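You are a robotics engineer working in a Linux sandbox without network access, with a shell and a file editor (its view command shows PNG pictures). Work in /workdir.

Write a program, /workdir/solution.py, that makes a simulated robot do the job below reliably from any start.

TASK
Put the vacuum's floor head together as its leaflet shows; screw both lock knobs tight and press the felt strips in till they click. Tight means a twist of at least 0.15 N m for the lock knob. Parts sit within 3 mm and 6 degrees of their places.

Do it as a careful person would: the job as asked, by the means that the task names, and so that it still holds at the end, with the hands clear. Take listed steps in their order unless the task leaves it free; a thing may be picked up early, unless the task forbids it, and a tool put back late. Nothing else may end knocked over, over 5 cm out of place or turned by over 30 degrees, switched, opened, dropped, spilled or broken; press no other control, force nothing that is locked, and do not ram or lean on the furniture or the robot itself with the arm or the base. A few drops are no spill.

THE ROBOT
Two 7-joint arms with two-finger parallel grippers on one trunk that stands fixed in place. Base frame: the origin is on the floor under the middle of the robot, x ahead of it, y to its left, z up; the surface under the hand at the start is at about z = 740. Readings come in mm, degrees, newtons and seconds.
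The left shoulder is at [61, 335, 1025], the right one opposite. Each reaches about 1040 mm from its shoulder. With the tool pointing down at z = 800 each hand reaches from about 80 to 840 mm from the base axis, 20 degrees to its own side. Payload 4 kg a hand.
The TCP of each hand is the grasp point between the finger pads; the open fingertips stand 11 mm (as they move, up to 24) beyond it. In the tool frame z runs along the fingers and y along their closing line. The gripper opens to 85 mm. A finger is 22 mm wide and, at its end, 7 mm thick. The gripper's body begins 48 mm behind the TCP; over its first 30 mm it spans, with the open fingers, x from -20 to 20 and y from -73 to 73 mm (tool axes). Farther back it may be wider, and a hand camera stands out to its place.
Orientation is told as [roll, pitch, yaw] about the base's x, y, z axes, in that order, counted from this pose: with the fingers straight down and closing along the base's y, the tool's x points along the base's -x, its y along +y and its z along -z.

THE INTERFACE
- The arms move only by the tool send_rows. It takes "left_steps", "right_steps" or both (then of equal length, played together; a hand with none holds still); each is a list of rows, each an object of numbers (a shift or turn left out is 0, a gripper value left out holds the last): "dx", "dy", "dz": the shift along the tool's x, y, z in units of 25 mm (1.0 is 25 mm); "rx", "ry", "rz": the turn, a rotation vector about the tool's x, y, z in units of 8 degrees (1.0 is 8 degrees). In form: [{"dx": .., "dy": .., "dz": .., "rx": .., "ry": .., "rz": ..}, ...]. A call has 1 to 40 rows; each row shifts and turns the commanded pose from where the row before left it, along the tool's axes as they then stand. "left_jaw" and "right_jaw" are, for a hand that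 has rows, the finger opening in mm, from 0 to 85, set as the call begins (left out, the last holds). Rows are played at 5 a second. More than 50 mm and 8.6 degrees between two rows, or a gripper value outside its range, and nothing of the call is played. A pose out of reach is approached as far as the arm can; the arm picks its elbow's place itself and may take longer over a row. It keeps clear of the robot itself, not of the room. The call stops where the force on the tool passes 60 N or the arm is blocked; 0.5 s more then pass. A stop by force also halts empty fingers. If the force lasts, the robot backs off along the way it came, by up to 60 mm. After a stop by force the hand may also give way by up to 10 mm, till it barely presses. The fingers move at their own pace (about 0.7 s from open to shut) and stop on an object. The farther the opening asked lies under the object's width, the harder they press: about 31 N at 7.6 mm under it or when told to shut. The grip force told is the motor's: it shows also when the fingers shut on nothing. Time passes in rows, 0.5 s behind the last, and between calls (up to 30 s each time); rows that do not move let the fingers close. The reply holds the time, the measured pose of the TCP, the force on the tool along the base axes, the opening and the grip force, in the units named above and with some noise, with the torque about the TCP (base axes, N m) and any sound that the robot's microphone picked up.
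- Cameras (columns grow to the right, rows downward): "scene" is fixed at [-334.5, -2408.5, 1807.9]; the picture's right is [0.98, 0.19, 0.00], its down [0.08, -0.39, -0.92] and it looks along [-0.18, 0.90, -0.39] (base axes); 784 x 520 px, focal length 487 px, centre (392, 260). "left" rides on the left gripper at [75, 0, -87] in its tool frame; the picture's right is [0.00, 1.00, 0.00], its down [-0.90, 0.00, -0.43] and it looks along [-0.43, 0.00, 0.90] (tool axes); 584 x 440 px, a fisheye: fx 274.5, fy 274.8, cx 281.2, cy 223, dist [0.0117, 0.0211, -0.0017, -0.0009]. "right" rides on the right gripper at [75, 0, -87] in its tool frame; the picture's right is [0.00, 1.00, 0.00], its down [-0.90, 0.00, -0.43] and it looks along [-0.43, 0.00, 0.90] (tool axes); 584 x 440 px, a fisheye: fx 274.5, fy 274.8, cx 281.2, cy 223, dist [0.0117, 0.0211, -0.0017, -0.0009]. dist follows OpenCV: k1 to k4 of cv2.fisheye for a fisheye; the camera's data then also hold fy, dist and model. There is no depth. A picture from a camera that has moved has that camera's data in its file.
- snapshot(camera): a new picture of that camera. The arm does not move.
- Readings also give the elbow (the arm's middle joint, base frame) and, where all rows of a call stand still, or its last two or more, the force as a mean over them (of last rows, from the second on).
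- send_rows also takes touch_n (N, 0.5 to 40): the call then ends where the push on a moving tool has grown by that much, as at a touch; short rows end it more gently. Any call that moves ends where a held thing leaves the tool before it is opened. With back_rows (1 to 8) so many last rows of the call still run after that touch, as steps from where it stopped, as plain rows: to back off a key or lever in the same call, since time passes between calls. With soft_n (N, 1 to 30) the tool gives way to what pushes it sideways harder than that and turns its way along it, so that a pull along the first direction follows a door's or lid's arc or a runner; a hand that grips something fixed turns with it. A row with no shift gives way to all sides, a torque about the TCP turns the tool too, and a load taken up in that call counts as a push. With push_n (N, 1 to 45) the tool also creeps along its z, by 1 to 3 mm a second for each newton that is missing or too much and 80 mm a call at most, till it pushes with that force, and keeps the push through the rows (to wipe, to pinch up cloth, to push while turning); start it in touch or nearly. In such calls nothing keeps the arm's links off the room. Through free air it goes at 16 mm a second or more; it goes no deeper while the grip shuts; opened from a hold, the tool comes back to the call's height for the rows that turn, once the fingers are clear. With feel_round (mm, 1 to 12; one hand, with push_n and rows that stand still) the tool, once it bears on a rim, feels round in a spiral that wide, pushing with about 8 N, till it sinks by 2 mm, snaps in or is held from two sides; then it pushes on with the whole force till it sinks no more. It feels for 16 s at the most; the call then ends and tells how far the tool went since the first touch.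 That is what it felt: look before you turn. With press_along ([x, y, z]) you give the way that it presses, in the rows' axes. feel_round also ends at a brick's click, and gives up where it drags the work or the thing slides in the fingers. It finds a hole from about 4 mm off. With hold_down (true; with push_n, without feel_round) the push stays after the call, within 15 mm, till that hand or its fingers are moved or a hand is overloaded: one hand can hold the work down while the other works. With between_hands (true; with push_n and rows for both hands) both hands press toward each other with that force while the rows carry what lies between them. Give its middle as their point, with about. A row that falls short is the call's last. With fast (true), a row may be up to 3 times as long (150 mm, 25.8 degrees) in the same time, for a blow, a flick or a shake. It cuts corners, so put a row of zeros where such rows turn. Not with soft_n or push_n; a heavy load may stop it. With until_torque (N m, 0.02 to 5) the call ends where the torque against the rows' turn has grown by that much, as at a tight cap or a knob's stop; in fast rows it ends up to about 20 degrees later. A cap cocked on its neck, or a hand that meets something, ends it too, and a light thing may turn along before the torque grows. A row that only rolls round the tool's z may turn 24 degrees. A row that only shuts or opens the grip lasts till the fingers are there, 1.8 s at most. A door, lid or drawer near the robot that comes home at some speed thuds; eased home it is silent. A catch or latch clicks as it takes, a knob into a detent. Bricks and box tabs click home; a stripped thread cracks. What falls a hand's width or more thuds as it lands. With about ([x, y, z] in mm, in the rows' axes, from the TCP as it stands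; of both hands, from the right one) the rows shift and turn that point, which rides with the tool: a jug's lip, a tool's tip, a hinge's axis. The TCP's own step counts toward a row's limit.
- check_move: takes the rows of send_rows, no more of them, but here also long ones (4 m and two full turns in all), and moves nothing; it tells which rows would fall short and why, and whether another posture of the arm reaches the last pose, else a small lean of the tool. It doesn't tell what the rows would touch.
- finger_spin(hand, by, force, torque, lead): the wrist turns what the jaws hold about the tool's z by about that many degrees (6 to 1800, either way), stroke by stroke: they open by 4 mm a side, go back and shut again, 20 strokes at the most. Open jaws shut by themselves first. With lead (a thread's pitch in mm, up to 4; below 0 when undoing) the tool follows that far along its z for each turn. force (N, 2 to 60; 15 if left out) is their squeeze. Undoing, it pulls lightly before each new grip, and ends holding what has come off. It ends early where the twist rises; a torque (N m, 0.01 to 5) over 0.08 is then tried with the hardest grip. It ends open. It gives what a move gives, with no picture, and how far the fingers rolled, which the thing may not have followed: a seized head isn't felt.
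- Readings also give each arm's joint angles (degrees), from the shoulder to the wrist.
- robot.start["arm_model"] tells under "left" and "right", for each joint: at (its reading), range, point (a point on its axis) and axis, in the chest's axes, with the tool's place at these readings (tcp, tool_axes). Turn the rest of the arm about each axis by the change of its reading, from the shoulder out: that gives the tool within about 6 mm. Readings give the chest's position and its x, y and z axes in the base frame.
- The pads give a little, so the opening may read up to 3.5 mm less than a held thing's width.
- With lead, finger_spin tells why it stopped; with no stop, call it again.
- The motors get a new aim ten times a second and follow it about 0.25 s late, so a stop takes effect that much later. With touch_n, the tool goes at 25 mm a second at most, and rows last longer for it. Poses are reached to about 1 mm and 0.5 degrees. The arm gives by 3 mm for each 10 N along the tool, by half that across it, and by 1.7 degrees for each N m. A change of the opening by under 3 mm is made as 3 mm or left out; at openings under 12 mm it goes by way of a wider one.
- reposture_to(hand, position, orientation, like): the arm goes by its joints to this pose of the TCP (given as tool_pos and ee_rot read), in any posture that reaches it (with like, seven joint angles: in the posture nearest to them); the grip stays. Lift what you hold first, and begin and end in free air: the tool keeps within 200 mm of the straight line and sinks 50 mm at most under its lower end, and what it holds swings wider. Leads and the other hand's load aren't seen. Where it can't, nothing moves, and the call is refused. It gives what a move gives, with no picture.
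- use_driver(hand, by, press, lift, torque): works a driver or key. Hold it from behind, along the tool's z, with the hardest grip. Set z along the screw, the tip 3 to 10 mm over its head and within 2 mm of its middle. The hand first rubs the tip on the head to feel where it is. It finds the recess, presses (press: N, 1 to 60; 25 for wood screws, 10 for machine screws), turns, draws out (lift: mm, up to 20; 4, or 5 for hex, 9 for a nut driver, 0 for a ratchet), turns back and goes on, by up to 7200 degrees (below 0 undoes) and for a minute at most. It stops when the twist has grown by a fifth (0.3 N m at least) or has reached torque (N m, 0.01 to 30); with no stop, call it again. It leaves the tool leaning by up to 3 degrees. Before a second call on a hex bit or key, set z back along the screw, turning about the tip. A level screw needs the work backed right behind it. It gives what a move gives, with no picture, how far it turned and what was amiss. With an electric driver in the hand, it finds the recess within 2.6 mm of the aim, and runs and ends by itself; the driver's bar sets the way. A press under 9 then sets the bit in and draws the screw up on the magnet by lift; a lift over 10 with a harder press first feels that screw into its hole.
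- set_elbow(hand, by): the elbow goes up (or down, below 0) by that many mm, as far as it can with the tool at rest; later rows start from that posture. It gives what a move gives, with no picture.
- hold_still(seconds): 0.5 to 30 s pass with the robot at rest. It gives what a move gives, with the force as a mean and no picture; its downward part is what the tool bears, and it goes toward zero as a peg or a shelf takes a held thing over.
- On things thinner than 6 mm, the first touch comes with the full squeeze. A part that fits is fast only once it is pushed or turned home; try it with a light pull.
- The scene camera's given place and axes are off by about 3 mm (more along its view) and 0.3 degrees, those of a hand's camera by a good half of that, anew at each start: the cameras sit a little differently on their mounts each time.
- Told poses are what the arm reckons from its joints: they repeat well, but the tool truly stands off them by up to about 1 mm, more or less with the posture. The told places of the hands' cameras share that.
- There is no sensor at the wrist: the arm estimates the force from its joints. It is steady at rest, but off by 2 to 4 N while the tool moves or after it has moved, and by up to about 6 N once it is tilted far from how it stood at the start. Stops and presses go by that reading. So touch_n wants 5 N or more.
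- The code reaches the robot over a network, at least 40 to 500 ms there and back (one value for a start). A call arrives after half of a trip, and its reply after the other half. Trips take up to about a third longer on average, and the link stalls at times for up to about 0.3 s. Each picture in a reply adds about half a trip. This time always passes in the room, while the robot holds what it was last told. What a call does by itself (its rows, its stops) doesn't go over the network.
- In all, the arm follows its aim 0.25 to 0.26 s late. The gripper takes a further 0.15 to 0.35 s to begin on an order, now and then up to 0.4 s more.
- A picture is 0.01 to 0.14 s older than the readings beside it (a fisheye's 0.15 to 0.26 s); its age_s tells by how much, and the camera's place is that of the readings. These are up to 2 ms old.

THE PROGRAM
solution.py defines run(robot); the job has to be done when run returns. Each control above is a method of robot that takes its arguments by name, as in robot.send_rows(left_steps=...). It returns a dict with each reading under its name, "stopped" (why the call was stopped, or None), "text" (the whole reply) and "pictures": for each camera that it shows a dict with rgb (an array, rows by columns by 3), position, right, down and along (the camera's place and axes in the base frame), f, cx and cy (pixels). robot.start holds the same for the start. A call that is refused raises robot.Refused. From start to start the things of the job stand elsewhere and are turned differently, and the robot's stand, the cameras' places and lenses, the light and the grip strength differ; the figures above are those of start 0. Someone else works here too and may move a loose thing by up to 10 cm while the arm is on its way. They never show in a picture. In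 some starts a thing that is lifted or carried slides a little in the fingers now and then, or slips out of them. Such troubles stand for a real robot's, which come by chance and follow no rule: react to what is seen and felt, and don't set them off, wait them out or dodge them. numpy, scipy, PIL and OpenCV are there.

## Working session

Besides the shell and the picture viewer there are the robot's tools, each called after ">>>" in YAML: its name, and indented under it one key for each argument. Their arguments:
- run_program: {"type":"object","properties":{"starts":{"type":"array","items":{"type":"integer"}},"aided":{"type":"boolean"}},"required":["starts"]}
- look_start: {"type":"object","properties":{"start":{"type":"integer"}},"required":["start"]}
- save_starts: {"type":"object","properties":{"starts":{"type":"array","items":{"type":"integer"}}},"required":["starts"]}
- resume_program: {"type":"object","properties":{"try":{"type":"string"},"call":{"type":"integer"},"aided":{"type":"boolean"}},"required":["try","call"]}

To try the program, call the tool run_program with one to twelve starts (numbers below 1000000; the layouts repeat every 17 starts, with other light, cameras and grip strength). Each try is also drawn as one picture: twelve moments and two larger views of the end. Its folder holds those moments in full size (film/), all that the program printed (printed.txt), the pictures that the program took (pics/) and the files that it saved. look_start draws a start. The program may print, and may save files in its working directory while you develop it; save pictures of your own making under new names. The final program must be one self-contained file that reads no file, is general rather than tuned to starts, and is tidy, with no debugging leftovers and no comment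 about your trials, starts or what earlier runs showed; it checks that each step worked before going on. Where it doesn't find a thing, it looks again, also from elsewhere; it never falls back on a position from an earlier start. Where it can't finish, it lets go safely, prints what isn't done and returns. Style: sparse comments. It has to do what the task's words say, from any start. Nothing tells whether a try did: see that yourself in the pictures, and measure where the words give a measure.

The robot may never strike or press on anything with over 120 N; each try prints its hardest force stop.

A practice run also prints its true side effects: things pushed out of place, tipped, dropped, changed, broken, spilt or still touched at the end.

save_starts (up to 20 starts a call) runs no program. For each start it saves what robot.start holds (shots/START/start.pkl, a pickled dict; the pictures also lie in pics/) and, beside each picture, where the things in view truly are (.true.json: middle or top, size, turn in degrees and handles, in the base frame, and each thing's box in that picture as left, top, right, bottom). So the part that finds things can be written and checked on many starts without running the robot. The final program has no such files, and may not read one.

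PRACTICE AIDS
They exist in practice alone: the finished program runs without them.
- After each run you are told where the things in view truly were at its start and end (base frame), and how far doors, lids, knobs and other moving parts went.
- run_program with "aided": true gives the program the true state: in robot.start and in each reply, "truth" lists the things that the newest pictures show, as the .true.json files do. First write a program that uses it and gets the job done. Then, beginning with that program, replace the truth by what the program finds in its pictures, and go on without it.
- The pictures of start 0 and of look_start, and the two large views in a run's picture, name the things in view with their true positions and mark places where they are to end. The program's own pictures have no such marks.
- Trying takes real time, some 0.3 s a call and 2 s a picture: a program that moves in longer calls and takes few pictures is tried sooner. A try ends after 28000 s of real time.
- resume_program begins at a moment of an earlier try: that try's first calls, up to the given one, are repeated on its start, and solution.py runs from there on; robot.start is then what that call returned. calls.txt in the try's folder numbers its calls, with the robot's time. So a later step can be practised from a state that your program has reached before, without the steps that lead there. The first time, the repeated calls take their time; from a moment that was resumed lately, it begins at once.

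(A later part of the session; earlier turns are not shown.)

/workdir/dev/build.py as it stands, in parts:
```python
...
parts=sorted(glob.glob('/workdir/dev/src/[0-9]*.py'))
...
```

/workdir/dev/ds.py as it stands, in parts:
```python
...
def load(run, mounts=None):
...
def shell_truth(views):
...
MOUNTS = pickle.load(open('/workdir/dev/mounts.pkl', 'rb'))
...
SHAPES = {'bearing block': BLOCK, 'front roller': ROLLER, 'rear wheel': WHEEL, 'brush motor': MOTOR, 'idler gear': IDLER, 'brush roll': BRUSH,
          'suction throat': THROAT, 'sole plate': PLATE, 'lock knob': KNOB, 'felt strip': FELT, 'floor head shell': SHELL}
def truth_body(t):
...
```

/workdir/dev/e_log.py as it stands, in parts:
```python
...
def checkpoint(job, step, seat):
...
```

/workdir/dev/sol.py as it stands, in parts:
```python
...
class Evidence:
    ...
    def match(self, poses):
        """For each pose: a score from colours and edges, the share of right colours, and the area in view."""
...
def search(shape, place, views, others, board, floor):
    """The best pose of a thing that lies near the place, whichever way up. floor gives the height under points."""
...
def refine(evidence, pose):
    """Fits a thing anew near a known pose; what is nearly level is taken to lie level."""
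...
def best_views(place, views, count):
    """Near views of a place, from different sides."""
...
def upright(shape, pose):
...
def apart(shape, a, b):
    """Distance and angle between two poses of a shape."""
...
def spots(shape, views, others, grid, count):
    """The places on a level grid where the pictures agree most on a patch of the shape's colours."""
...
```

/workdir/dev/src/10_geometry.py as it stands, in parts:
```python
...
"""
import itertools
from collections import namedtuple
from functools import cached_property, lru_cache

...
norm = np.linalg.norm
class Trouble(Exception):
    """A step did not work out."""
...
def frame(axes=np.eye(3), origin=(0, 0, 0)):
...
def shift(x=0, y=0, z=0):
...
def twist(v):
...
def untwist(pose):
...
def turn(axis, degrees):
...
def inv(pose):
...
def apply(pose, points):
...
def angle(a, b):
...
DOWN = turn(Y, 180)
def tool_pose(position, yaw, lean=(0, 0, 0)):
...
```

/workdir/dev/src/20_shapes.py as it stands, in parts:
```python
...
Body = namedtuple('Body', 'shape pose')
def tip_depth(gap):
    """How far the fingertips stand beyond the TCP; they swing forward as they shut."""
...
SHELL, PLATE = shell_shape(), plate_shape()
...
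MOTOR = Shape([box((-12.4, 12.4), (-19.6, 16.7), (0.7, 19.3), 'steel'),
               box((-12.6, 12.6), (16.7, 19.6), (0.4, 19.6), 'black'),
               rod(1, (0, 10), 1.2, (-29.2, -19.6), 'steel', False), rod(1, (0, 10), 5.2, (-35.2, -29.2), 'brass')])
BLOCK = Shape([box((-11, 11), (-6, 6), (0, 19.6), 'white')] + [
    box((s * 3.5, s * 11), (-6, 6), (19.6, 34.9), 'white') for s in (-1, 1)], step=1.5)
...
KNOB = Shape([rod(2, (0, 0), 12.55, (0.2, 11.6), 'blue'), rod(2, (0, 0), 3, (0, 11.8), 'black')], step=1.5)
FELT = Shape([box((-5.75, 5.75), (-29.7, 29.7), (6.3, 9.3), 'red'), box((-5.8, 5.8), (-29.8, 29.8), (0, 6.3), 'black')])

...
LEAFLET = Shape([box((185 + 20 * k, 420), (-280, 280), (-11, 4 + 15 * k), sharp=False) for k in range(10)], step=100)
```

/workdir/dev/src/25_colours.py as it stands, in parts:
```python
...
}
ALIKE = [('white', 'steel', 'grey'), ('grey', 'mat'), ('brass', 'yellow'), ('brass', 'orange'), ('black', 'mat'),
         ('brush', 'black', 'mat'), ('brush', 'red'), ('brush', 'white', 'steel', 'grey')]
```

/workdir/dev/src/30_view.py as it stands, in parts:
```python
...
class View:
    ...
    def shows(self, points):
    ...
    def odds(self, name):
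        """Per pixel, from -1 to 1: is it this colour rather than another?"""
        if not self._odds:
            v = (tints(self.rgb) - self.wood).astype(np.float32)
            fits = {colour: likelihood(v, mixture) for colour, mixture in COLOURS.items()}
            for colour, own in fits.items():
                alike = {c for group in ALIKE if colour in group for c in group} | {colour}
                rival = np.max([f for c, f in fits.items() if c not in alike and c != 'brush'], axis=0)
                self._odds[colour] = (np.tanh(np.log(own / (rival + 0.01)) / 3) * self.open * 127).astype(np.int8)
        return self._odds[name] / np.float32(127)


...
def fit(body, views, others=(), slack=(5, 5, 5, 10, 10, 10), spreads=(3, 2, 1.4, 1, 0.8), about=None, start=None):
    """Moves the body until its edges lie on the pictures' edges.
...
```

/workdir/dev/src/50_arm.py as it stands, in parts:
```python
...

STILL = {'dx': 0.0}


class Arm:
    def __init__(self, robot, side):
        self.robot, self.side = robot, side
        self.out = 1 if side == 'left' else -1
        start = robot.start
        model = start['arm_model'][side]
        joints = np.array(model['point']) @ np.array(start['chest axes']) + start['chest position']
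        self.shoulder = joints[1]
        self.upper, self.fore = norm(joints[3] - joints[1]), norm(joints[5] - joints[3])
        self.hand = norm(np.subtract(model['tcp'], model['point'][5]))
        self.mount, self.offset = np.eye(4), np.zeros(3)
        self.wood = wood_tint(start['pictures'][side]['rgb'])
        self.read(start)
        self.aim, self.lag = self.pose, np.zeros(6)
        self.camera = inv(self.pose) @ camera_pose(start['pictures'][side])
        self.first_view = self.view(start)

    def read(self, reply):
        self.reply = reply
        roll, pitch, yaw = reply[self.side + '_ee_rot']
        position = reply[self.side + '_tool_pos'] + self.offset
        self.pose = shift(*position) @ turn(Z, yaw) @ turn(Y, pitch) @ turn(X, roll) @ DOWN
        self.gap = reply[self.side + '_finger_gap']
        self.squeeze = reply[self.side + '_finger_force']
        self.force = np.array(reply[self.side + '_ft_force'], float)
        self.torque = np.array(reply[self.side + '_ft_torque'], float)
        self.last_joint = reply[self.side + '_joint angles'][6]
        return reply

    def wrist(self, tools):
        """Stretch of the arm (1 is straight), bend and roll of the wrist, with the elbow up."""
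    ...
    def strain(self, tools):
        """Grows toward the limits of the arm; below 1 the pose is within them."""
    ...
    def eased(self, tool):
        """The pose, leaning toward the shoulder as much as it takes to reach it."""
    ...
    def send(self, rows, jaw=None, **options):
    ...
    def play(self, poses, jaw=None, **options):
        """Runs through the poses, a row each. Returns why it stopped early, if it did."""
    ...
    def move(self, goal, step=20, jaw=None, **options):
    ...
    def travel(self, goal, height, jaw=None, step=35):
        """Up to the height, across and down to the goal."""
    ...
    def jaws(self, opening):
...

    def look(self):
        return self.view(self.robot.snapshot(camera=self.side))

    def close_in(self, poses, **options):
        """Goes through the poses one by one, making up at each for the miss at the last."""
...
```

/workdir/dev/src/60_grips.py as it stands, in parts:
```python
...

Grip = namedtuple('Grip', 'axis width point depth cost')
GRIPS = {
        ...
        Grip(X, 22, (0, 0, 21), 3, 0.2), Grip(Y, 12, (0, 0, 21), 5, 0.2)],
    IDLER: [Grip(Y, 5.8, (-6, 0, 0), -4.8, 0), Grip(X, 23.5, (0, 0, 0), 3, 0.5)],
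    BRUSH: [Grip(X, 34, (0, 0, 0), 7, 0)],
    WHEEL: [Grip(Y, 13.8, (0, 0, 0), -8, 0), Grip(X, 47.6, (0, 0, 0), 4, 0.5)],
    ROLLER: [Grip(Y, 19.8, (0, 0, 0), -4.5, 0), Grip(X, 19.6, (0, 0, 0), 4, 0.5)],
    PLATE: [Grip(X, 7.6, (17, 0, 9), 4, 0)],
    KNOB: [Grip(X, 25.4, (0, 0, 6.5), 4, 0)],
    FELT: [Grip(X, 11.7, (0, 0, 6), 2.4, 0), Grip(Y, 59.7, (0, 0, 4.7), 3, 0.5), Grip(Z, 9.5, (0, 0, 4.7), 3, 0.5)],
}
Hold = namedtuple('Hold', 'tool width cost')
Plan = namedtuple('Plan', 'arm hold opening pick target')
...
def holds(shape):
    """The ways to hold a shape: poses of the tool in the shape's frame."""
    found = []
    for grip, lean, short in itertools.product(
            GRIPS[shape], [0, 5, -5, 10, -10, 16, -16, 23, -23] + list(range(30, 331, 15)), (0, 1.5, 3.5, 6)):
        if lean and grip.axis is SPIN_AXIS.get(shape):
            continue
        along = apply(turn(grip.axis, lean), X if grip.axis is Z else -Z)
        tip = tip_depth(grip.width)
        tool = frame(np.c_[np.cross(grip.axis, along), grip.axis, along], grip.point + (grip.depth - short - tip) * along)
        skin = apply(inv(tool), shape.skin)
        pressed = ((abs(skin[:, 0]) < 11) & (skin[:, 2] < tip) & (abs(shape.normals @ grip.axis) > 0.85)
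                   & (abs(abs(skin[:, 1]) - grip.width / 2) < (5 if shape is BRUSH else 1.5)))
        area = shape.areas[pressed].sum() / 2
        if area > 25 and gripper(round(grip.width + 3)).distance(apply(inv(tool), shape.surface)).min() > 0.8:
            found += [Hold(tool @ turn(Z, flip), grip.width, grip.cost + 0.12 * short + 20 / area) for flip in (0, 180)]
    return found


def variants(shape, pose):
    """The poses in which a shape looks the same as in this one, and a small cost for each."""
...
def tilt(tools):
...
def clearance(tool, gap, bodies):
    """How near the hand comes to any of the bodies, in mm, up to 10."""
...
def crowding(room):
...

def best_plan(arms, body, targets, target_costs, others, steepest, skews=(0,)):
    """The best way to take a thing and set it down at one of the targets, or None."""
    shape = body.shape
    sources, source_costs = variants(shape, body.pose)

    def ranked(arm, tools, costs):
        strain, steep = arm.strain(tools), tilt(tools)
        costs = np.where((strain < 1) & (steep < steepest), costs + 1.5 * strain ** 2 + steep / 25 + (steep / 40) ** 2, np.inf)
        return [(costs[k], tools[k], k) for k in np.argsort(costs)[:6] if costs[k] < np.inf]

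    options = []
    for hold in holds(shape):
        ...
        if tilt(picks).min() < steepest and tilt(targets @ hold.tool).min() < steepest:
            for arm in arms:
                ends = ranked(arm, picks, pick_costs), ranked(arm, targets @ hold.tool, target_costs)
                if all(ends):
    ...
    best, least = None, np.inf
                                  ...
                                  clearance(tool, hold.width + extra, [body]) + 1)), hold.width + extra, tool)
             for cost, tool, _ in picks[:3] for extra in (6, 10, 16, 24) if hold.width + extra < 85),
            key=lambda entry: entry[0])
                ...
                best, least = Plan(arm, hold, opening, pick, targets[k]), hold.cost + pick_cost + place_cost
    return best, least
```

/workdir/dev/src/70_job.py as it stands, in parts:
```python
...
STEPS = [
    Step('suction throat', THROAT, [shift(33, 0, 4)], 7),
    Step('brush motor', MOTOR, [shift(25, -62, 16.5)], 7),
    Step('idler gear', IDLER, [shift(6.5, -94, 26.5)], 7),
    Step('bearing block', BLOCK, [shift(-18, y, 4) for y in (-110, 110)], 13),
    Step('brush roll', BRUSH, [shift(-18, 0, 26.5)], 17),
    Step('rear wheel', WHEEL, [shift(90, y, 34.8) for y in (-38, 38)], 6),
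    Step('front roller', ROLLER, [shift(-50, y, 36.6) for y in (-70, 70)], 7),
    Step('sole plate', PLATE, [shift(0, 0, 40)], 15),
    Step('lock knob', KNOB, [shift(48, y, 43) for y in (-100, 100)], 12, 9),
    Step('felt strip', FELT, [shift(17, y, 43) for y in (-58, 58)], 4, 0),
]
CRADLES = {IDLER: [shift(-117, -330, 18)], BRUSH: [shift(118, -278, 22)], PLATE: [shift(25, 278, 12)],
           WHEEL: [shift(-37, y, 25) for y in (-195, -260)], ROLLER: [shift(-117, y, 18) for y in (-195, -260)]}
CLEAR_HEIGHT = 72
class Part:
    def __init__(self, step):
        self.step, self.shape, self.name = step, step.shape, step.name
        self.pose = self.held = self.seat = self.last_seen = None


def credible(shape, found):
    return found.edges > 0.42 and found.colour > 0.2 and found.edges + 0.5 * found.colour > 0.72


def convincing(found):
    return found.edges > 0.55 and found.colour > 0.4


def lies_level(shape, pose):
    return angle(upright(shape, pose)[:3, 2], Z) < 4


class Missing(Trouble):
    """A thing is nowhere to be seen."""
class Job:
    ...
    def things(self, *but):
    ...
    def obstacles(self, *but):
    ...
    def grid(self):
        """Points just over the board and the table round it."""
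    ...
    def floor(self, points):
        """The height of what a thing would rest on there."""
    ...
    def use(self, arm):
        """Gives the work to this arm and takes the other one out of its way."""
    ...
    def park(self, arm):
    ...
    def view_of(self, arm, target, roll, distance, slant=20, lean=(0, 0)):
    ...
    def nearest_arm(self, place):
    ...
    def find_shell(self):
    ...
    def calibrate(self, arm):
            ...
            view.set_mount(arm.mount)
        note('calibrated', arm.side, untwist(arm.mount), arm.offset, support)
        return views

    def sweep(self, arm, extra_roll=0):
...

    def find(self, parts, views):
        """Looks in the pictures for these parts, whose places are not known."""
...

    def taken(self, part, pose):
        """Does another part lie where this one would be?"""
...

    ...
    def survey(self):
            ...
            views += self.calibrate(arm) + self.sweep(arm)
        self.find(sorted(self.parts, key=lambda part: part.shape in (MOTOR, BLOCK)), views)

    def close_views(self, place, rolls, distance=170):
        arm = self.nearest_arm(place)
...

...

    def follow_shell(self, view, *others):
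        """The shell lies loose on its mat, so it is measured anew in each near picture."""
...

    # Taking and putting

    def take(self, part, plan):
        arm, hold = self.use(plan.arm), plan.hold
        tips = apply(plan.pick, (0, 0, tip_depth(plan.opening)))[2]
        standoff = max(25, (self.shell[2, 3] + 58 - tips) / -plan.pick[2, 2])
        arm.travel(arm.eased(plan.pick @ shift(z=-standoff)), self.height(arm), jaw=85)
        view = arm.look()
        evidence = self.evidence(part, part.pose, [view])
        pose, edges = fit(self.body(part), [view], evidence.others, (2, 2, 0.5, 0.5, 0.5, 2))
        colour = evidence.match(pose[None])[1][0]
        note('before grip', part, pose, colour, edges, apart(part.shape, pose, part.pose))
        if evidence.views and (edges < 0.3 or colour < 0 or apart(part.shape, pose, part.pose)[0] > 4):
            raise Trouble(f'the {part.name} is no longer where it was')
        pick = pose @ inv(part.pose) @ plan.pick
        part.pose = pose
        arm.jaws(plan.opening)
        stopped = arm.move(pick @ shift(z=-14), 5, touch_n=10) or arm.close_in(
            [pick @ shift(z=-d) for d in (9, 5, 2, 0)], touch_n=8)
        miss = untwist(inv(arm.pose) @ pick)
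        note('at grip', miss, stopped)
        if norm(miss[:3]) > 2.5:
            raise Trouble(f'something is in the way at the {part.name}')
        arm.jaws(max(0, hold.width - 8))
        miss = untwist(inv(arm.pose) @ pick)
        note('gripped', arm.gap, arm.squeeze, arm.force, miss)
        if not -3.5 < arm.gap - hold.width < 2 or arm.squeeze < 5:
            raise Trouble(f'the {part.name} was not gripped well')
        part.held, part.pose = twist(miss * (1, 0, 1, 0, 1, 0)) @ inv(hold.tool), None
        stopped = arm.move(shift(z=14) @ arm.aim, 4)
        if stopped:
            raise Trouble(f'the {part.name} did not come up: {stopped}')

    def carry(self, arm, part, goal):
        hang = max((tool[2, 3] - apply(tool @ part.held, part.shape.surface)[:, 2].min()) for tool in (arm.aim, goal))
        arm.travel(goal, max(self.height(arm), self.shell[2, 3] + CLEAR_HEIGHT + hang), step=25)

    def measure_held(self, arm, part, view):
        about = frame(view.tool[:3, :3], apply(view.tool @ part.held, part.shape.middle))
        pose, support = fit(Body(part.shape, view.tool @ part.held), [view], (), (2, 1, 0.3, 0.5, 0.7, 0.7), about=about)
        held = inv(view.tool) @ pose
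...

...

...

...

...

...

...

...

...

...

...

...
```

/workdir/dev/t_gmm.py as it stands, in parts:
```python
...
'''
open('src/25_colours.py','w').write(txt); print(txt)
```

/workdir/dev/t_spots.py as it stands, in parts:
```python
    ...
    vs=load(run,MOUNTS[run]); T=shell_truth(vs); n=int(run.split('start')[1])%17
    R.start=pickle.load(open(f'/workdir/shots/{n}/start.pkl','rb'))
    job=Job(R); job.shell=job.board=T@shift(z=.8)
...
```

View /workdir/pics/m.png

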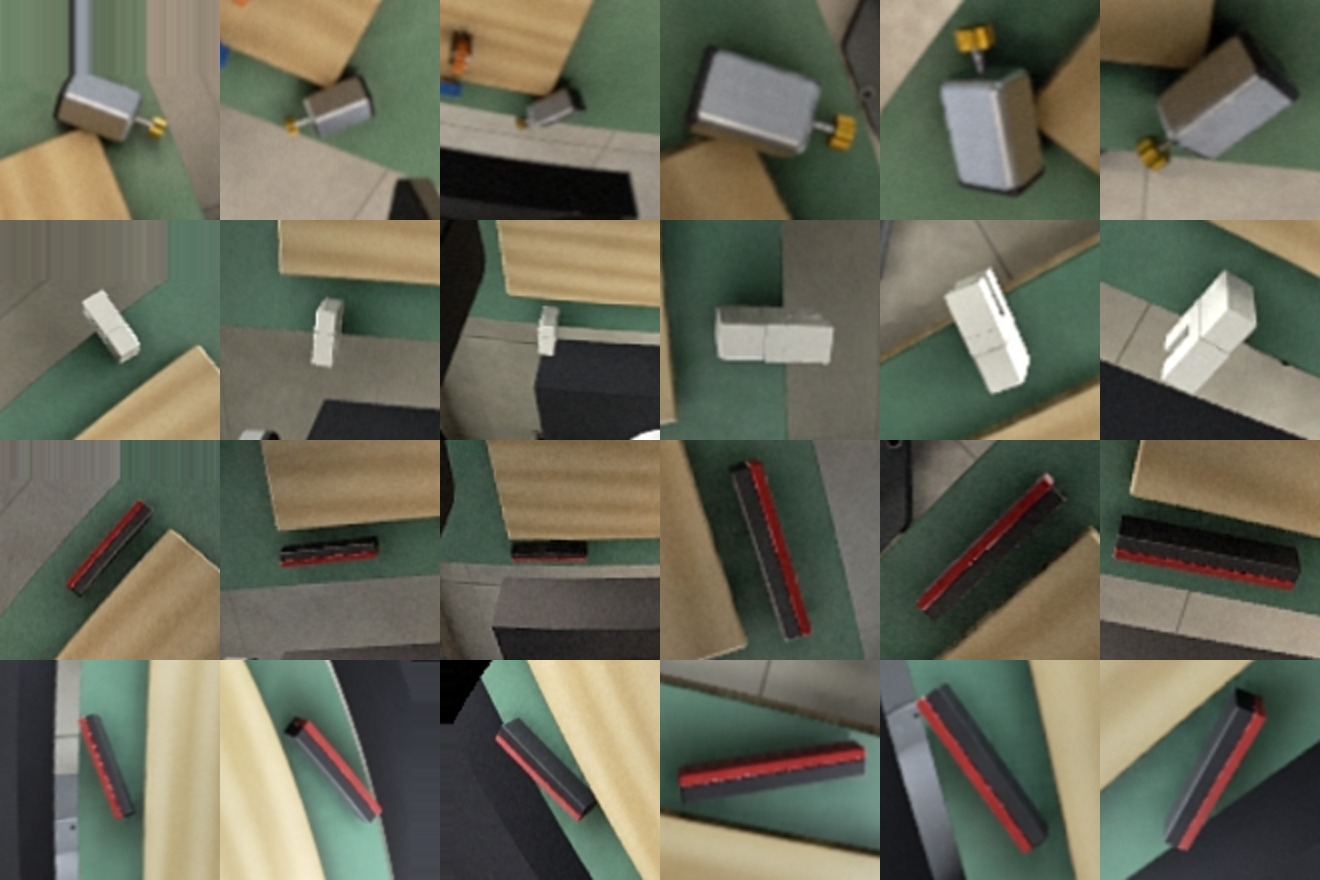

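```bash
cd /workdir/dev; python3 - <<'E'
p='src/25_colours.py'; s=open(p).read()
s=s.replace("""}
ALIKE =""","""    'dark': [(0.6, -0.11, 0.27, -1.15, 22.0, 1.6, 20.0, 0.3, 0.6, 2.2),
             (0.4, -0.06, 0.21, -1.60, 19.2, 10.7, 8.9, 0.2, -0.4, 2.1)],
}
ALIKE =""")
s=s.replace("('grey', 'mat'), ","('grey', 'mat', 'dark'), ").replace("('black', 'mat'),","('black', 'mat', 'dark'),")
open(p,'w').write(s)
p='src/30_view.py'; s=open(p).read()
s=s.replace("if c not in alike and c != 'brush']","if c not in alike | {'brush', 'dark'}]")
open(p,'w').write(s)
p='src/20_shapes.py'; s=open(p).read()
s=s.replace("(0, 6.3), 'black')","(0, 6.3), 'dark')")
open(p,'w').write(s)

p='src/60_grips.py'; s=open(p).read()
s=s.replace("Grip = namedtuple('Grip', 'axis width point depth cost')","Grip = namedtuple('Grip', 'axis width point depth cost feel', defaults=[0])")
s=s.replace("(-6, 0, 0), -4.8, 0)","(-6, 0, 0), -4.8, 0, 1.2)").replace("(0, 0, 0), -4.5, 0)","(0, 0, 0), -4.5, 0, 1.6)")
s=s.replace("(0, 0, 6), 2.4, 0)","(0, 0, 6), 3, 0)")
s=s.replace("'tool width cost')","'tool width cost feel')")
s=s.replace("""            found += [Hold(tool @ turn(Z, flip), grip.width, grip.cost + 0.12 * short + 20 / area) for flip in (0, 180)]""",
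"""            cost = grip.cost + 0.12 * short + 20 / area
            found += [Hold(tool @ turn(Z, flip), grip.width, cost, grip.feel) for flip in (0, 180)]""")
s=s.replace("def best_plan(arms, body,","def best_plan(arm_costs, body,").replace("for arm in arms:\n                ends = ranked(arm, picks, pick_costs), ","for arm, arm_cost in arm_costs.items():\n                ends = ranked(arm, picks, pick_costs + arm_cost), ")
s=s.replace("for extra in (6, 10, 16, 24) if hold.width + extra < 85),","for extra in ((6,) if hold.feel else (6, 10, 16, 24))),")
s=s.replace("    return best, least\n","    return best\n")
open(p,'w').write(s)

p='src/50_arm.py'; s=open(p).read()
s=s.replace("        self.mount, self.offset = np.eye(4), np.zeros(3)\n","        self.mount, self.offset, self.clicked = np.eye(4), np.zeros(3), False\n")
s=s.replace("""        self.last_joint = reply[self.side + '_joint angles'][6]
""","""        self.last_joint = reply[self.side + '_joint angles'][6]
        self.clicked |= re.search('heard:.*(snap|click)', reply['text']) is not None
""")
s=s.replace("""    def look(self):
        return self.view""","""    def holds(self, width):
        return -3.5 < self.gap - width < 2 and self.squeeze > 5

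    def spin(self, degrees):
        self.read(self.robot.finger_spin(hand=self.side, by=degrees, torque=KNOB_TORQUE, lead=np.sign(degrees) * KNOB_PITCH))
        self.aim = self.pose
        return self.reply['fingers rolled'], self.reply['stopped'] or ''

    def look(self, rest=1.0):
        self.read(self.robot.hold_still(seconds=rest))
        return self.view""")
s=s.replace("STILL = {'dx': 0.0}\n","STILL = {'dx': 0.0}\nKNOB_TORQUE, KNOB_PITCH = 0.25, 1.0\n")
s=s.replace("lead=np.sign(degrees) * KNOB_PITCH))","\n                                         lead=KNOB_PITCH if degrees > 0 else -KNOB_PITCH))").replace("torque=KNOB_TORQUE, \n","torque=KNOB_TORQUE,\n")
open(p,'w').write(s)
p='src/10_geometry.py'; s=open(p).read()
s=s.replace("import itertools\n","import itertools\nimport re\n")
open(p,'w').write(s)

p='src/70_job.py'; s=open(p).read()
s=s.replace("(-100, 100)], 12, 9),","(-100, 100)], 12, 6.7),").replace("(-58, 58)], 4, 0),","(-58, 58)], 5, 1.6),")
s=s.replace("(-38, 38)], 6),","(-38, 38)], 7),")
a=s.index("def credible(shape, found):"); b=s.index("def lies_level")
s=s[:a]+'''def convincing(found):
    return found.edges > 0.6 and found.colour > 0.4


'''+s[b:]
a=s.index("    def find(self, parts, views):"); b=s.index("    def taken(self")
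s=s[:a]+'''    def by_leaflet(self, place):
        x, y, _ = apply(inv(self.board), place)
        return x > LEAFLET.lo[0] and abs(y) < LEAFLET.hi[1]

    def credible(self, part, found):
        least = 0.62 if self.by_leaflet(apply(found.pose, part.shape.middle)) else 0.48
        return (found.edges > least and found.colour > 0.15 and found.edges + 0.5 * found.colour > 0.72
                and not self.taken(part, found.pose))

    def likely_places(self, part, views, count):
        places = spots(part.shape, views, self.things(), self.grid(), 20)
        places = [place for place in places if not self.taken(part, shift(*place - part.shape.middle))]
        return sorted(places, key=self.by_leaflet)[:count]

    def find(self, parts, views):
        """Looks in the pictures for these like parts: in their cradles, then where their colour shows."""
        shape, missing = parts[0].shape, list(parts)

        def candidates():
            for pose in (self.board @ cradle for cradle in CRADLES.get(shape, [])):
                yield refine(self.evidence(parts[0], pose, best_views(pose[:3, 3], views, 3)), pose)
            for place in self.likely_places(missing[0], views, len(missing) + 3):
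                near = best_views(place, views, 3)
                if near and not self.taken(missing[0], shift(*place - shape.middle)):
                    yield search(shape, place, near, self.things(), self.board, self.floor)

        doubtful = []
        for found in candidates():
            note('candidate', parts[0], found.pose, found[1:])
            if convincing(found) and self.credible(missing[0], found):
                missing.pop(0).pose = found.pose
                if not missing:
                    return
            else:
                doubtful.append(found)
        for found in sorted(doubtful, key=lambda found: -found.edges):
            if missing and self.credible(missing[0], found):
                missing.pop(0).pose = found.pose

'''+s[b:]
s=s.replace("        self.find(sorted(self.parts, key=lambda part: part.shape in (MOTOR, BLOCK)), views)\n",
"""        for step in sorted(STEPS, key=lambda step: (step.shape not in CRADLES, step.shape in (MOTOR, BLOCK))):
            self.find([part for part in self.parts if part.step is step], views)
""")
a=s.index("    def close_views(self"); b=s.index("    def follow_shell")
s=s[:a]+'''    def close_views(self, arm, place, rolls, distance=170):
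        rolls = sorted(rolls, key=lambda roll: abs(roll - arm.wrist(arm.pose)[2]))
        return [self.view_of(arm, place, roll, distance, 22) for roll in rolls]

    def inspect(self, arm, part, place):
        """Looks at a place from close by and sets the part's pose, or None if it is not there."""
        views, found = self.close_views(arm, place, (-60, 60)), None
        if part.pose is not None:
            found = refine(self.evidence(part, part.pose, views), part.pose)
            note('refined', part, found.pose, found[1:])
        if found is None or not convincing(found) or not lies_level(part.shape, found.pose):
            views += self.close_views(arm, place, (150,))
            found = search(part.shape, place, views, self.things(part), self.board, self.floor)
            note('searched', part, found.pose, found[1:])
        part.pose = found.pose if self.credible(part, found) else None
        if part.pose is not None:
            part.last_seen = apply(part.pose, part.shape.middle)

    def hunt(self, part):
        """Looks for a part whose place is not known: round where it was last, then everywhere, twice."""
        for attempt in range(part.last_seen is None, 3):
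            if attempt == 0:
                views = self.close_views(self.nearest_arm(part.last_seen), part.last_seen, (-120, 0, 120), 270)
            else:
                views = [view for arm in self.arms for view in self.sweep(arm, 130 * (attempt - 1))]
            for place in self.likely_places(part, views, 3):
                self.inspect(self.nearest_arm(place), part, place)
                if part.pose is not None:
                    return
        raise Missing(f'the {part.name} was not found')

'''+s[b:]
a=s.index("    # Taking and putting")
s=s[:a]+'''    # Taking and putting

    def take(self, part, plan):
        arm, hold = self.use(plan.arm), plan.hold
        tips = apply(plan.pick, (0, 0, tip_depth(plan.opening)))[2]
        standoff = max(25, (self.shell[2, 3] + 58 - tips) / -plan.pick[2, 2])
        arm.travel(arm.eased(plan.pick @ shift(z=-standoff)), self.height(arm), jaw=85)
        view = arm.look()
        evidence = self.evidence(part, part.pose, [view])
        pose, edges = fit(self.body(part), [view], evidence.others, (2, 2, 0.4, 0.5, 0.5, 2))
        colour = evidence.match(pose[None])[1][0]
        note('before grip', part, pose, colour, edges, apart(part.shape, pose, part.pose))
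        if evidence.views and (edges < 0.3 or colour < 0 or apart(part.shape, pose, part.pose)[0] > 4):
            raise Trouble(f'the {part.name} is no longer where it was')
        pick = pose @ inv(part.pose) @ plan.pick
        part.pose = pose
        stopped = arm.move(pick @ shift(z=-standoff + 1), jaw=plan.opening) or arm.jaws(plan.opening) or (
            arm.move(pick @ shift(z=-14), 5, touch_n=10)
            or arm.close_in([pick @ shift(z=-d) for d in (9, 5, 2, 0)], touch_n=8))
        if hold.feel and not stopped:
            stopped = arm.move(arm.aim @ shift(z=hold.feel), 0.5, touch_n=5)
        miss = untwist(inv(arm.pose) @ pick)
        note('at grip', miss, stopped)
        if norm(miss[:3]) > 2.8:
            raise Trouble(f'something is in the way at the {part.name}')
        arm.jaws(max(0, hold.width - 8))
        miss = untwist(inv(arm.pose) @ pick)
        note('gripped', arm.gap, arm.squeeze, arm.force, miss)
        if not arm.holds(hold.width):
            raise Trouble(f'the {part.name} was not gripped well')
        part.held, part.pose = twist(miss * (1, 0, 1, 0, 1, 0)) @ inv(hold.tool), None
        part.width, arm.clicked = hold.width, False
        stopped = arm.move(shift(z=14) @ arm.aim, 4, touch_n=15)
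        if stopped:
            raise Trouble(f'the {part.name} did not come up: {stopped}')

    def carry(self, arm, part, goal):
        hang = max((tool[2, 3] - apply(tool @ part.held, part.shape.surface)[:, 2].min()) for tool in (arm.aim, goal))
        arm.travel(goal, max(self.height(arm), self.shell[2, 3] + CLEAR_HEIGHT + hang), step=25)
        if not arm.holds(part.width):
            raise Trouble(f'the {part.name} slipped out of the hand')

    def measure_held(self, arm, part, view):
        about = frame(view.tool[:3, :3], apply(view.tool @ part.held, part.shape.middle))
        pose, support = fit(Body(part.shape, view.tool @ part.held), [view], (), (2, 1, 0.3, 0.5, 0.7, 0.7), about=about)
        held = inv(view.tool) @ pose
        note('in hand', part, pose, untwist(inv(about) @ pose @ inv(view.tool @ part.held) @ about), support)
        part.held = held

    def insert(self, arm, part, seat):
        """Lets the held part down into its seat, trying a little to each side where it meets the rim."""
        entry = part.step.entry

        def goal(rise):
            return shift(z=rise) @ self.shell @ seat @ inv(part.held)

        self.carry(arm, part, goal(max(entry + 6, 44 - apply(seat, part.shape.surface)[:, 2].min())))
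        for aside in ((0, 0), (0, 0), (1.3, 0), (-1.3, 0), (2.6, 0), (-2.6, 0), (0, 1.3), (0, -1.3)):
            view = arm.look()
            self.measure_held(arm, part, view)
            if part.shape is not PLATE:
                self.follow_shell(view, Body(part.shape, view.tool @ part.held))
            rises = np.linspace(min(entry + 12, (arm.pose - goal(0))[2, 3]), entry + 2, 3)
            stopped = arm.close_in([goal(rise) @ shift(*aside) for rise in rises], touch_n=8)
            note('at entry', untwist(inv(arm.pose) @ goal(entry + 2) @ shift(*aside)), stopped)
            stopped = stopped or arm.move(goal(part.step.rest - 5) @ shift(*aside) @ twist(arm.lag), 1, touch_n=7)
            height = (arm.pose - goal(0))[2, 3]
            note('down', aside, height, arm.force, untwist(inv(arm.pose) @ goal(0)), stopped)
            if not arm.holds(part.width):
                raise Trouble(f'the {part.name} slipped out of the hand')
            if height < part.step.rest + 1.8:
                return
            arm.move(shift(z=entry + 6 - height) @ arm.aim, 3)
        raise Trouble(f'the {part.name} does not go into its seat')

    def let_go(self, arm, part):
        """Opens a little and draws the hand back."""
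        if part.held is not None:
            part.last_seen = apply(arm.pose @ part.held, part.shape.middle)
            part.pose, part.held = upright(part.shape, arm.pose @ part.held), None
        arm.jaws(arm.gap + 4)
        arm.play([arm.aim @ shift(z=-d) for d in (2, 4, 6, 10, 16, 23, 30)])

    def confirm(self, arm, part, seat):
        """Checks in a picture that the part lies in its seat."""
        arm.travel(arm.eased(shift(z=max(0, self.shell[2, 3] + 85 - arm.aim[2, 3])) @ arm.aim), 0, jaw=85)
        view = arm.look()
        part.seat = seat
        self.follow_shell(view)
        pose, support = fit(self.body(part), [view], self.things(part), (3, 3, 0.4, 1, 1, 3))
        off = apart(part.shape, pose, self.shell @ seat)
        note('seated', part, pose, untwist(inv(self.shell @ seat) @ pose), support)
        if support < 0.25 or off[0] > 2 or off[1] > 4:
            part.seat = None
            raise Trouble(f'the {part.name} does not sit in its place')

    def resting_places(self, part, seat, near):
        """Upright poses on free parts of the board, and what each costs on the way on to the seat."""
        if part.shape in CRADLES:
            cradles = [self.board @ cradle for cradle in CRADLES[part.shape]]
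            return variants(part.shape, min(cradles, key=lambda pose: (self.taken(part, pose), norm(pose[:3, 3] - near))))
        places = apply(self.board, [(x, y, -2) for x in range(-125, 150, 20) for y in range(-370, 380, 20)])
        clutter = np.vstack([apply(pose, shape.surface) for shape, pose in self.obstacles(part)])
        clutter = clutter[clutter[:, 2] > self.board[2, 3] - 1]
        room = cKDTree(clutter[:, :2]).query(places[:, :2])[0] - part.shape.radius
        tools = np.array([tool_pose(p + 30 * Z, 0) for p in [*places, (self.shell @ seat)[:3, 3]]])
        stretches = [arm.wrist(tools)[0] for arm in self.arms]
        reach = np.min([np.maximum(stretch[:-1], stretch[-1]) for stretch in stretches], axis=0)
        costs = 15 / room.clip(1, 40) + 20 * (reach - 0.92).clip(0) + norm(places - near, axis=1) / 600
        chosen = []
        for k in np.argsort(costs):
            if len(chosen) < 5 and room[k] > 8 and all(norm(places[k] - places[j]) > 70 for j in chosen):
                chosen.append(k)
        poses = [shift(*places[k]) @ turn(Z, yaw) for k in chosen for yaw in range(0, 360, 20)]
        return np.array(poses), np.repeat(costs[chosen], 18)

    def set_down(self, arm, part, target):
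        goal = target @ inv(part.held)
        self.carry(arm, part, shift(z=16) @ goal)
        stopped = arm.close_in([shift(z=rise) @ goal for rise in (12, 8)], touch_n=8) or arm.move(
            shift(z=-7) @ goal @ twist(arm.lag), 1, touch_n=6)
        note('set down', (arm.pose - goal)[2, 3], stopped)
        self.let_go(arm, part)

    def plan(self, part, seat):
        """A plan that takes the part to its seat or, if it lies awkwardly, stands it up on the board first."""
        arms = {arm: 0.3 * (arm is not self.working) for arm in self.arms}
        body, others = self.body(part), self.obstacles(part)
        if lies_level(*body):
            plan = best_plan(arms, body, *variants(part.shape, self.shell @ seat), others,
                             4 if part.shape in (KNOB, FELT) else 25)
            if plan:
                return plan, True
        places = self.resting_places(part, seat, part.pose[:3, 3])
        return best_plan(arms, body, *places, others, 52, (0, 10, -10, 20, -20)), False

    def put_in(self, part, seat):
        """One go at a part; it ends with the part in its seat, or upright on the board for the next go."""
        if part.pose is None:
            self.hunt(part)
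        plan, _ = self.plan(part, seat)
        part.last_seen = apply(part.pose, part.shape.middle)
        self.inspect(plan.arm if plan else self.nearest_arm(part.last_seen), part, part.last_seen)
        if part.pose is None:
            raise Trouble(f'the {part.name} is no longer where it was')
        plan, direct = self.plan(part, seat)
        if plan is None:
            raise Trouble(f'no grip reaches the {part.name}')
        arm, target = self.use(plan.arm), inv(self.shell) @ plan.target
        note('plan', part, direct, arm.side, plan.hold.width, plan.opening, tilt(plan.pick), tilt(plan.target @ plan.hold.tool), untwist(plan.hold.tool @ DOWN), plan.target[:3, 3])
        if part.shape is PLATE:
            arm.travel(shift(z=65) @ plan.target @ plan.hold.tool, self.height(arm), jaw=85)
            self.follow_shell(arm.look())
        self.take(part, plan)
        if not direct:
            return self.set_down(arm, part, plan.target)
        self.insert(arm, part, target)
        if part.shape is KNOB:
            self.screw(arm, part)
        self.let_go(arm, part)
        if part.shape is FELT:
            self.press(arm, part, seat)
        self.confirm(arm, part, seat)

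    def screw(self, arm, part):
        """Turns the knob down its stud until it is tight; one that jams early is undone and started again."""
        total = 0
        for _ in range(5):
            rolled, stopped = arm.spin(1800)
            total += rolled
            note('spin', rolled, stopped, arm.pose[:3, 3])
            if 'torque' in stopped and total > 1500:
                return
            if 'torque' in stopped:
                arm.spin(-total - 180)
                total = 0
            elif stopped or total > 3500:
                break
        raise Trouble(f'the {part.name} did not get tight')

    def press(self, arm, part, seat):
        """Presses on the felt with the shut fingers, harder and harder, until it clicks."""
        top = frame(arm.aim[:3, :3], apply(self.shell @ seat, (0, 0, FELT.hi[2]))) @ shift(z=-tip_depth(0))

        def touch():
            arm.close_in([shift(z=rise) @ top for rise in (12, 8, 5)])
            arm.move(shift(z=-4) @ top @ twist(arm.lag), 1, touch_n=6)
            return (arm.pose - top)[2, 3]

        arm.jaws(0)
        before = touch()
        for force in (12, 20, 28, 36, 45):
            if not arm.clicked:
                arm.send([STILL] * 4, push_n=force)
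        arm.aim = arm.pose
        note('pressed', before, (arm.pose - top)[2, 3], arm.force, arm.clicked)
        home = arm.clicked or before - touch() > 0.9
        arm.move(shift(z=25) @ top, 6)
        if not home:
            raise Trouble(f'the {part.name} did not click')

    def recover(self, part, seat):
        """After trouble: sets down what the hand still holds, and takes the hand up."""
        arm = self.working
        if part.held is not None and arm.holds(part.width):
            targets, costs = self.resting_places(part, seat, arm.pose[:3, 3])
            tools, others = targets @ inv(part.held), self.obstacles(part)
            costs = costs + 3 * arm.strain(tools) ** 2 + tilt(tools) / 25
            best = min(np.argsort(costs)[:12], key=lambda k: costs[k] + crowding(clearance(tools[k], part.width + 4, others)))
            self.set_down(arm, part, targets[best])
        else:
            dropped = part.held is not None and arm.gap < part.width
            self.let_go(arm, part)
            if dropped:
                part.pose, part.last_seen[2] = None, self.floor(part.last_seen) + 6

    def install(self, step, seat):
        for _ in range(8):
            loose = [part for part in self.parts if part.step is step and part.seat is None]
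            part = min(loose, key=lambda part: np.inf if part.pose is None else part.pose[1, 3])
            try:
                checkpoint(self, step, seat)
                try:
                    self.put_in(part, seat)
                except Missing:
                    raise
                except Trouble as trouble:
                    print(f'Trying again: {trouble}')
                    note('TROUBLE', trouble)
                    self.recover(part, seat)
            except Missing:
                raise
            except Trouble as trouble:
                note('TROUBLE 2', trouble)
                self.recover(part, seat)
            if part.seat is not None:
                return
        raise Trouble(f'the {step.name} could not be put in')


def run(robot):
    job = Job(robot)
    try:
        job.survey()
        for step in STEPS:
            for seat in step.seats:
                job.install(step, seat)
    except Trouble as trouble:
        print(f'Stopped: {trouble}')
    for arm in job.arms:
        job.park(arm)
'''
s=s.replace("self.pose = self.held = self.seat = self.last_seen = None","self.pose = self.held = self.width = self.seat = self.last_seen = None")
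s=s.replace("""        stopped = arm.move(pick @ shift(z=-standoff + 1), jaw=plan.opening) or arm.jaws(plan.opening) or (
            arm.move(pick @ shift(z=-14), 5, touch_n=10)
            or arm.close_in([pick @ shift(z=-d) for d in (9, 5, 2, 0)], touch_n=8))
""","""        arm.jaws(plan.opening)
        stopped = arm.move(pick @ shift(z=-14), 5, touch_n=10) or arm.close_in(
            [pick @ shift(z=-d) for d in (9, 5, 2, 0)], touch_n=8)
""")
s=s.replace("""        note('calibrated', arm.side, untwist(arm.mount), arm.offset, support)
""","""        note('calibrated', arm.side, untwist(arm.mount), arm.offset, support, self.shell)
        spot = tool_pose(apply(self.shell, (-25, 0, 4 + tip_depth(0))), 180)
        arm.travel(shift(z=12) @ spot, self.height(arm), jaw=0)
        arm.move(shift(z=-6) @ spot, 1, touch_n=6)
        note('floor touch', (arm.pose - spot)[2, 3], arm.force, (arm.pose[2, 3] - arm.offset[2] - tip_depth(0)))
""")
open(p,'w').write(s)
E
cat > t_survey.py <<'E'
from ds import *
def note(tag,part,pose,*a): LOG.append('%s %s %s %.0f %s'%(tag,part.name,apply(inv(T)@pose,part.shape.middle),angle(pose[:3,2],Z),np.array(a[0])))
sol.note=note
class R: pass
for run in sys.argv[1:]:
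    LOG=[]
    vs=load(run,MOUNTS[run]); T=shell_truth(vs); n=int(run.split('start')[1])%17
    R.start=pickle.load(open(f'/workdir/shots/{n}/start.pkl','rb'))
    job=Job(R); t0=time.time()
    try: job.find_shell(); print(run,'shell',untwist(inv(T)@job.shell),'%.1fs'%(time.time()-t0))
    except AttributeError: print(run,'shell needs a look')
    job.shell=job.board=T@shift(z=.8)
    vs=[v for v in vs if v.tag in('cal','survey')]
    t0=time.time()
    for step in sorted(STEPS, key=lambda step: (step.shape not in CRADLES, step.shape in (MOTOR, BLOCK))):
        job.find([part for part in job.parts if part.step is step], vs)
    print('  %.1fs'%(time.time()-t0),len(LOG),'candidates')
    truth={(t['name'],tuple(t['centre'])):t for v in vs for t in v.truth}.values()
    for t in truth:
        if t['name'] not in SHAPES or 'shell' in t['name']: continue
        tb=truth_body(t); ps=[p for p in job.parts if p.shape is tb.shape and p.pose is not None]
        d=min([(*apart(tb.shape,p.pose,tb.pose),angle(p.pose[:3,2],Z)) for p in ps],default=(999,0,0))
        loose=tb.shape not in CRADLES
        if d[0]>3 or (abs(d[2]-t['tilt'])>7 if loose and t['tilt'] else d[1]>5):
            print('  BAD',t['name'],apply(inv(T),t['centre']),t['tilt'],np.round(d,1)); print('\n'.join('      '+l for l in LOG if t['name'] in l))
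    open(f'/tmp/log_{run}','w').write('\n'.join(LOG))
E
python3 build.py e_log.py; sh both.sh t_survey.py
```

```text
008_start1 shell [ 0.32  0.44 -3.9   0.    0.    0.01] 2.6s
  77.9s 21 candidates
009_start19 shell [-1.06  2.68  3.39  0.    0.   -0.01] 0.8s
  73.3s 21 candidates
009_start20 shell [ 0.2  -0.1   0.99  0.    0.   -0.06] 0.9s
  118.2s 27 candidates
009_start23 shell [-1.63  1.04  1.75  0.    0.    0.05] 0.9s
  45.5s 18 candidates
  BAD felt strip [-176.  381.   -5.] 90 [176.5  20.    0. ]
      candidate felt strip [-98.07 222.91   3.59] 0 [   0.71    0.88 3096.65]
      candidate felt strip [ 131.84 -286.17   -2.15] 0 [  -0.13    0.68 1418.88]
      candidate felt strip [-177.62  381.78   -6.99] 90 [   0.12    0.82 1796.23]
      candidate felt strip [-177.38  381.67   -6.42] 90 [   0.12    0.81 1816.57]
      candidate felt strip [ 131.4  -287.01    2.8 ] 0 [  -0.06    0.65 1312.11]
009_start25 shell [  -1.37    1.47    2.71   -0.     -0.   -180.  ] 0.9s
  55.6s 18 candidates
  BAD brush motor [-146. -429.    3.] 17 [662.3 152.    0.1]
      candidate brush motor [-106.59  112.55   18.41] 75 [   -0.07     0.36 -2008.88]
      candidate brush motor [-186.64  382.25    0.77] 90 [  -0.09    0.53 -208.3 ]
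      candidate brush motor [-146.49 -428.78    1.17] 18 [  0.04   0.78 975.02]
      candidate brush motor [-27.24 222.58   7.61] 0 [   0.25    0.62 1180.96]
009_start27 shell [-2.25 -0.64  0.4   0.    0.   -0.1 ] 2.6s
  69.6s 19 candidates
  BAD brush motor [  52. -404.    8.] 0 [ 3.  10.9 10.8]
      candidate brush motor [  52.35 -401.44    9.46] 11 [   0.56    0.6  3432.99]
009_start30 shell [   0.45    2.2    -2.22   -0.     -0.   -179.81] 0.9s
  88.5s 25 candidates
  BAD bearing block [-157. -177.   15.] 0 [282.9 110.2  90. ]
      candidate bearing block [-156.19 -175.92   17.11] 0 [  0.33   0.57 679.32]
      candidate bearing block [-85.31 136.47  16.99] 0 [   0.42    0.69 1843.95]
      candidate bearing block [-215.14   83.67  -16.22] 135 [  -0.09    0.31 -270.89]
      candidate bearing block [-204.71 -128.84   -4.09] 106 [-0.54  0.35 34.05]
      candidate bearing block [ 121.69 -224.76    4.9 ] 90 [  0.74   0.7  500.92]
009_start31 shell [ 0.76  0.22 -0.8   0.    0.    0.03] 0.9s
  79.1s 22 candidates
009_start33 shell [   2.09    4.73   -0.01   -0.     -0.   -179.78] 0.9s
  57.5s 19 candidates
  BAD felt strip [-181.  121.   -5.] 90 [289.6   8.2   0.1]
      candidate felt strip [-67.49 387.34   3.35] 0 [   0.73    0.9  3430.95]
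      candidate felt strip [-182.54  122.38   -4.43] 90 [  -0.1     0.87 1562.34]
      candidate felt strip [-182.88  122.45   -4.8 ] 90 [  -0.11    0.78 1617.59]
      candidate felt strip [ 127.18 -274.97    4.62] 90 [   0.61    0.77 1030.47]
```

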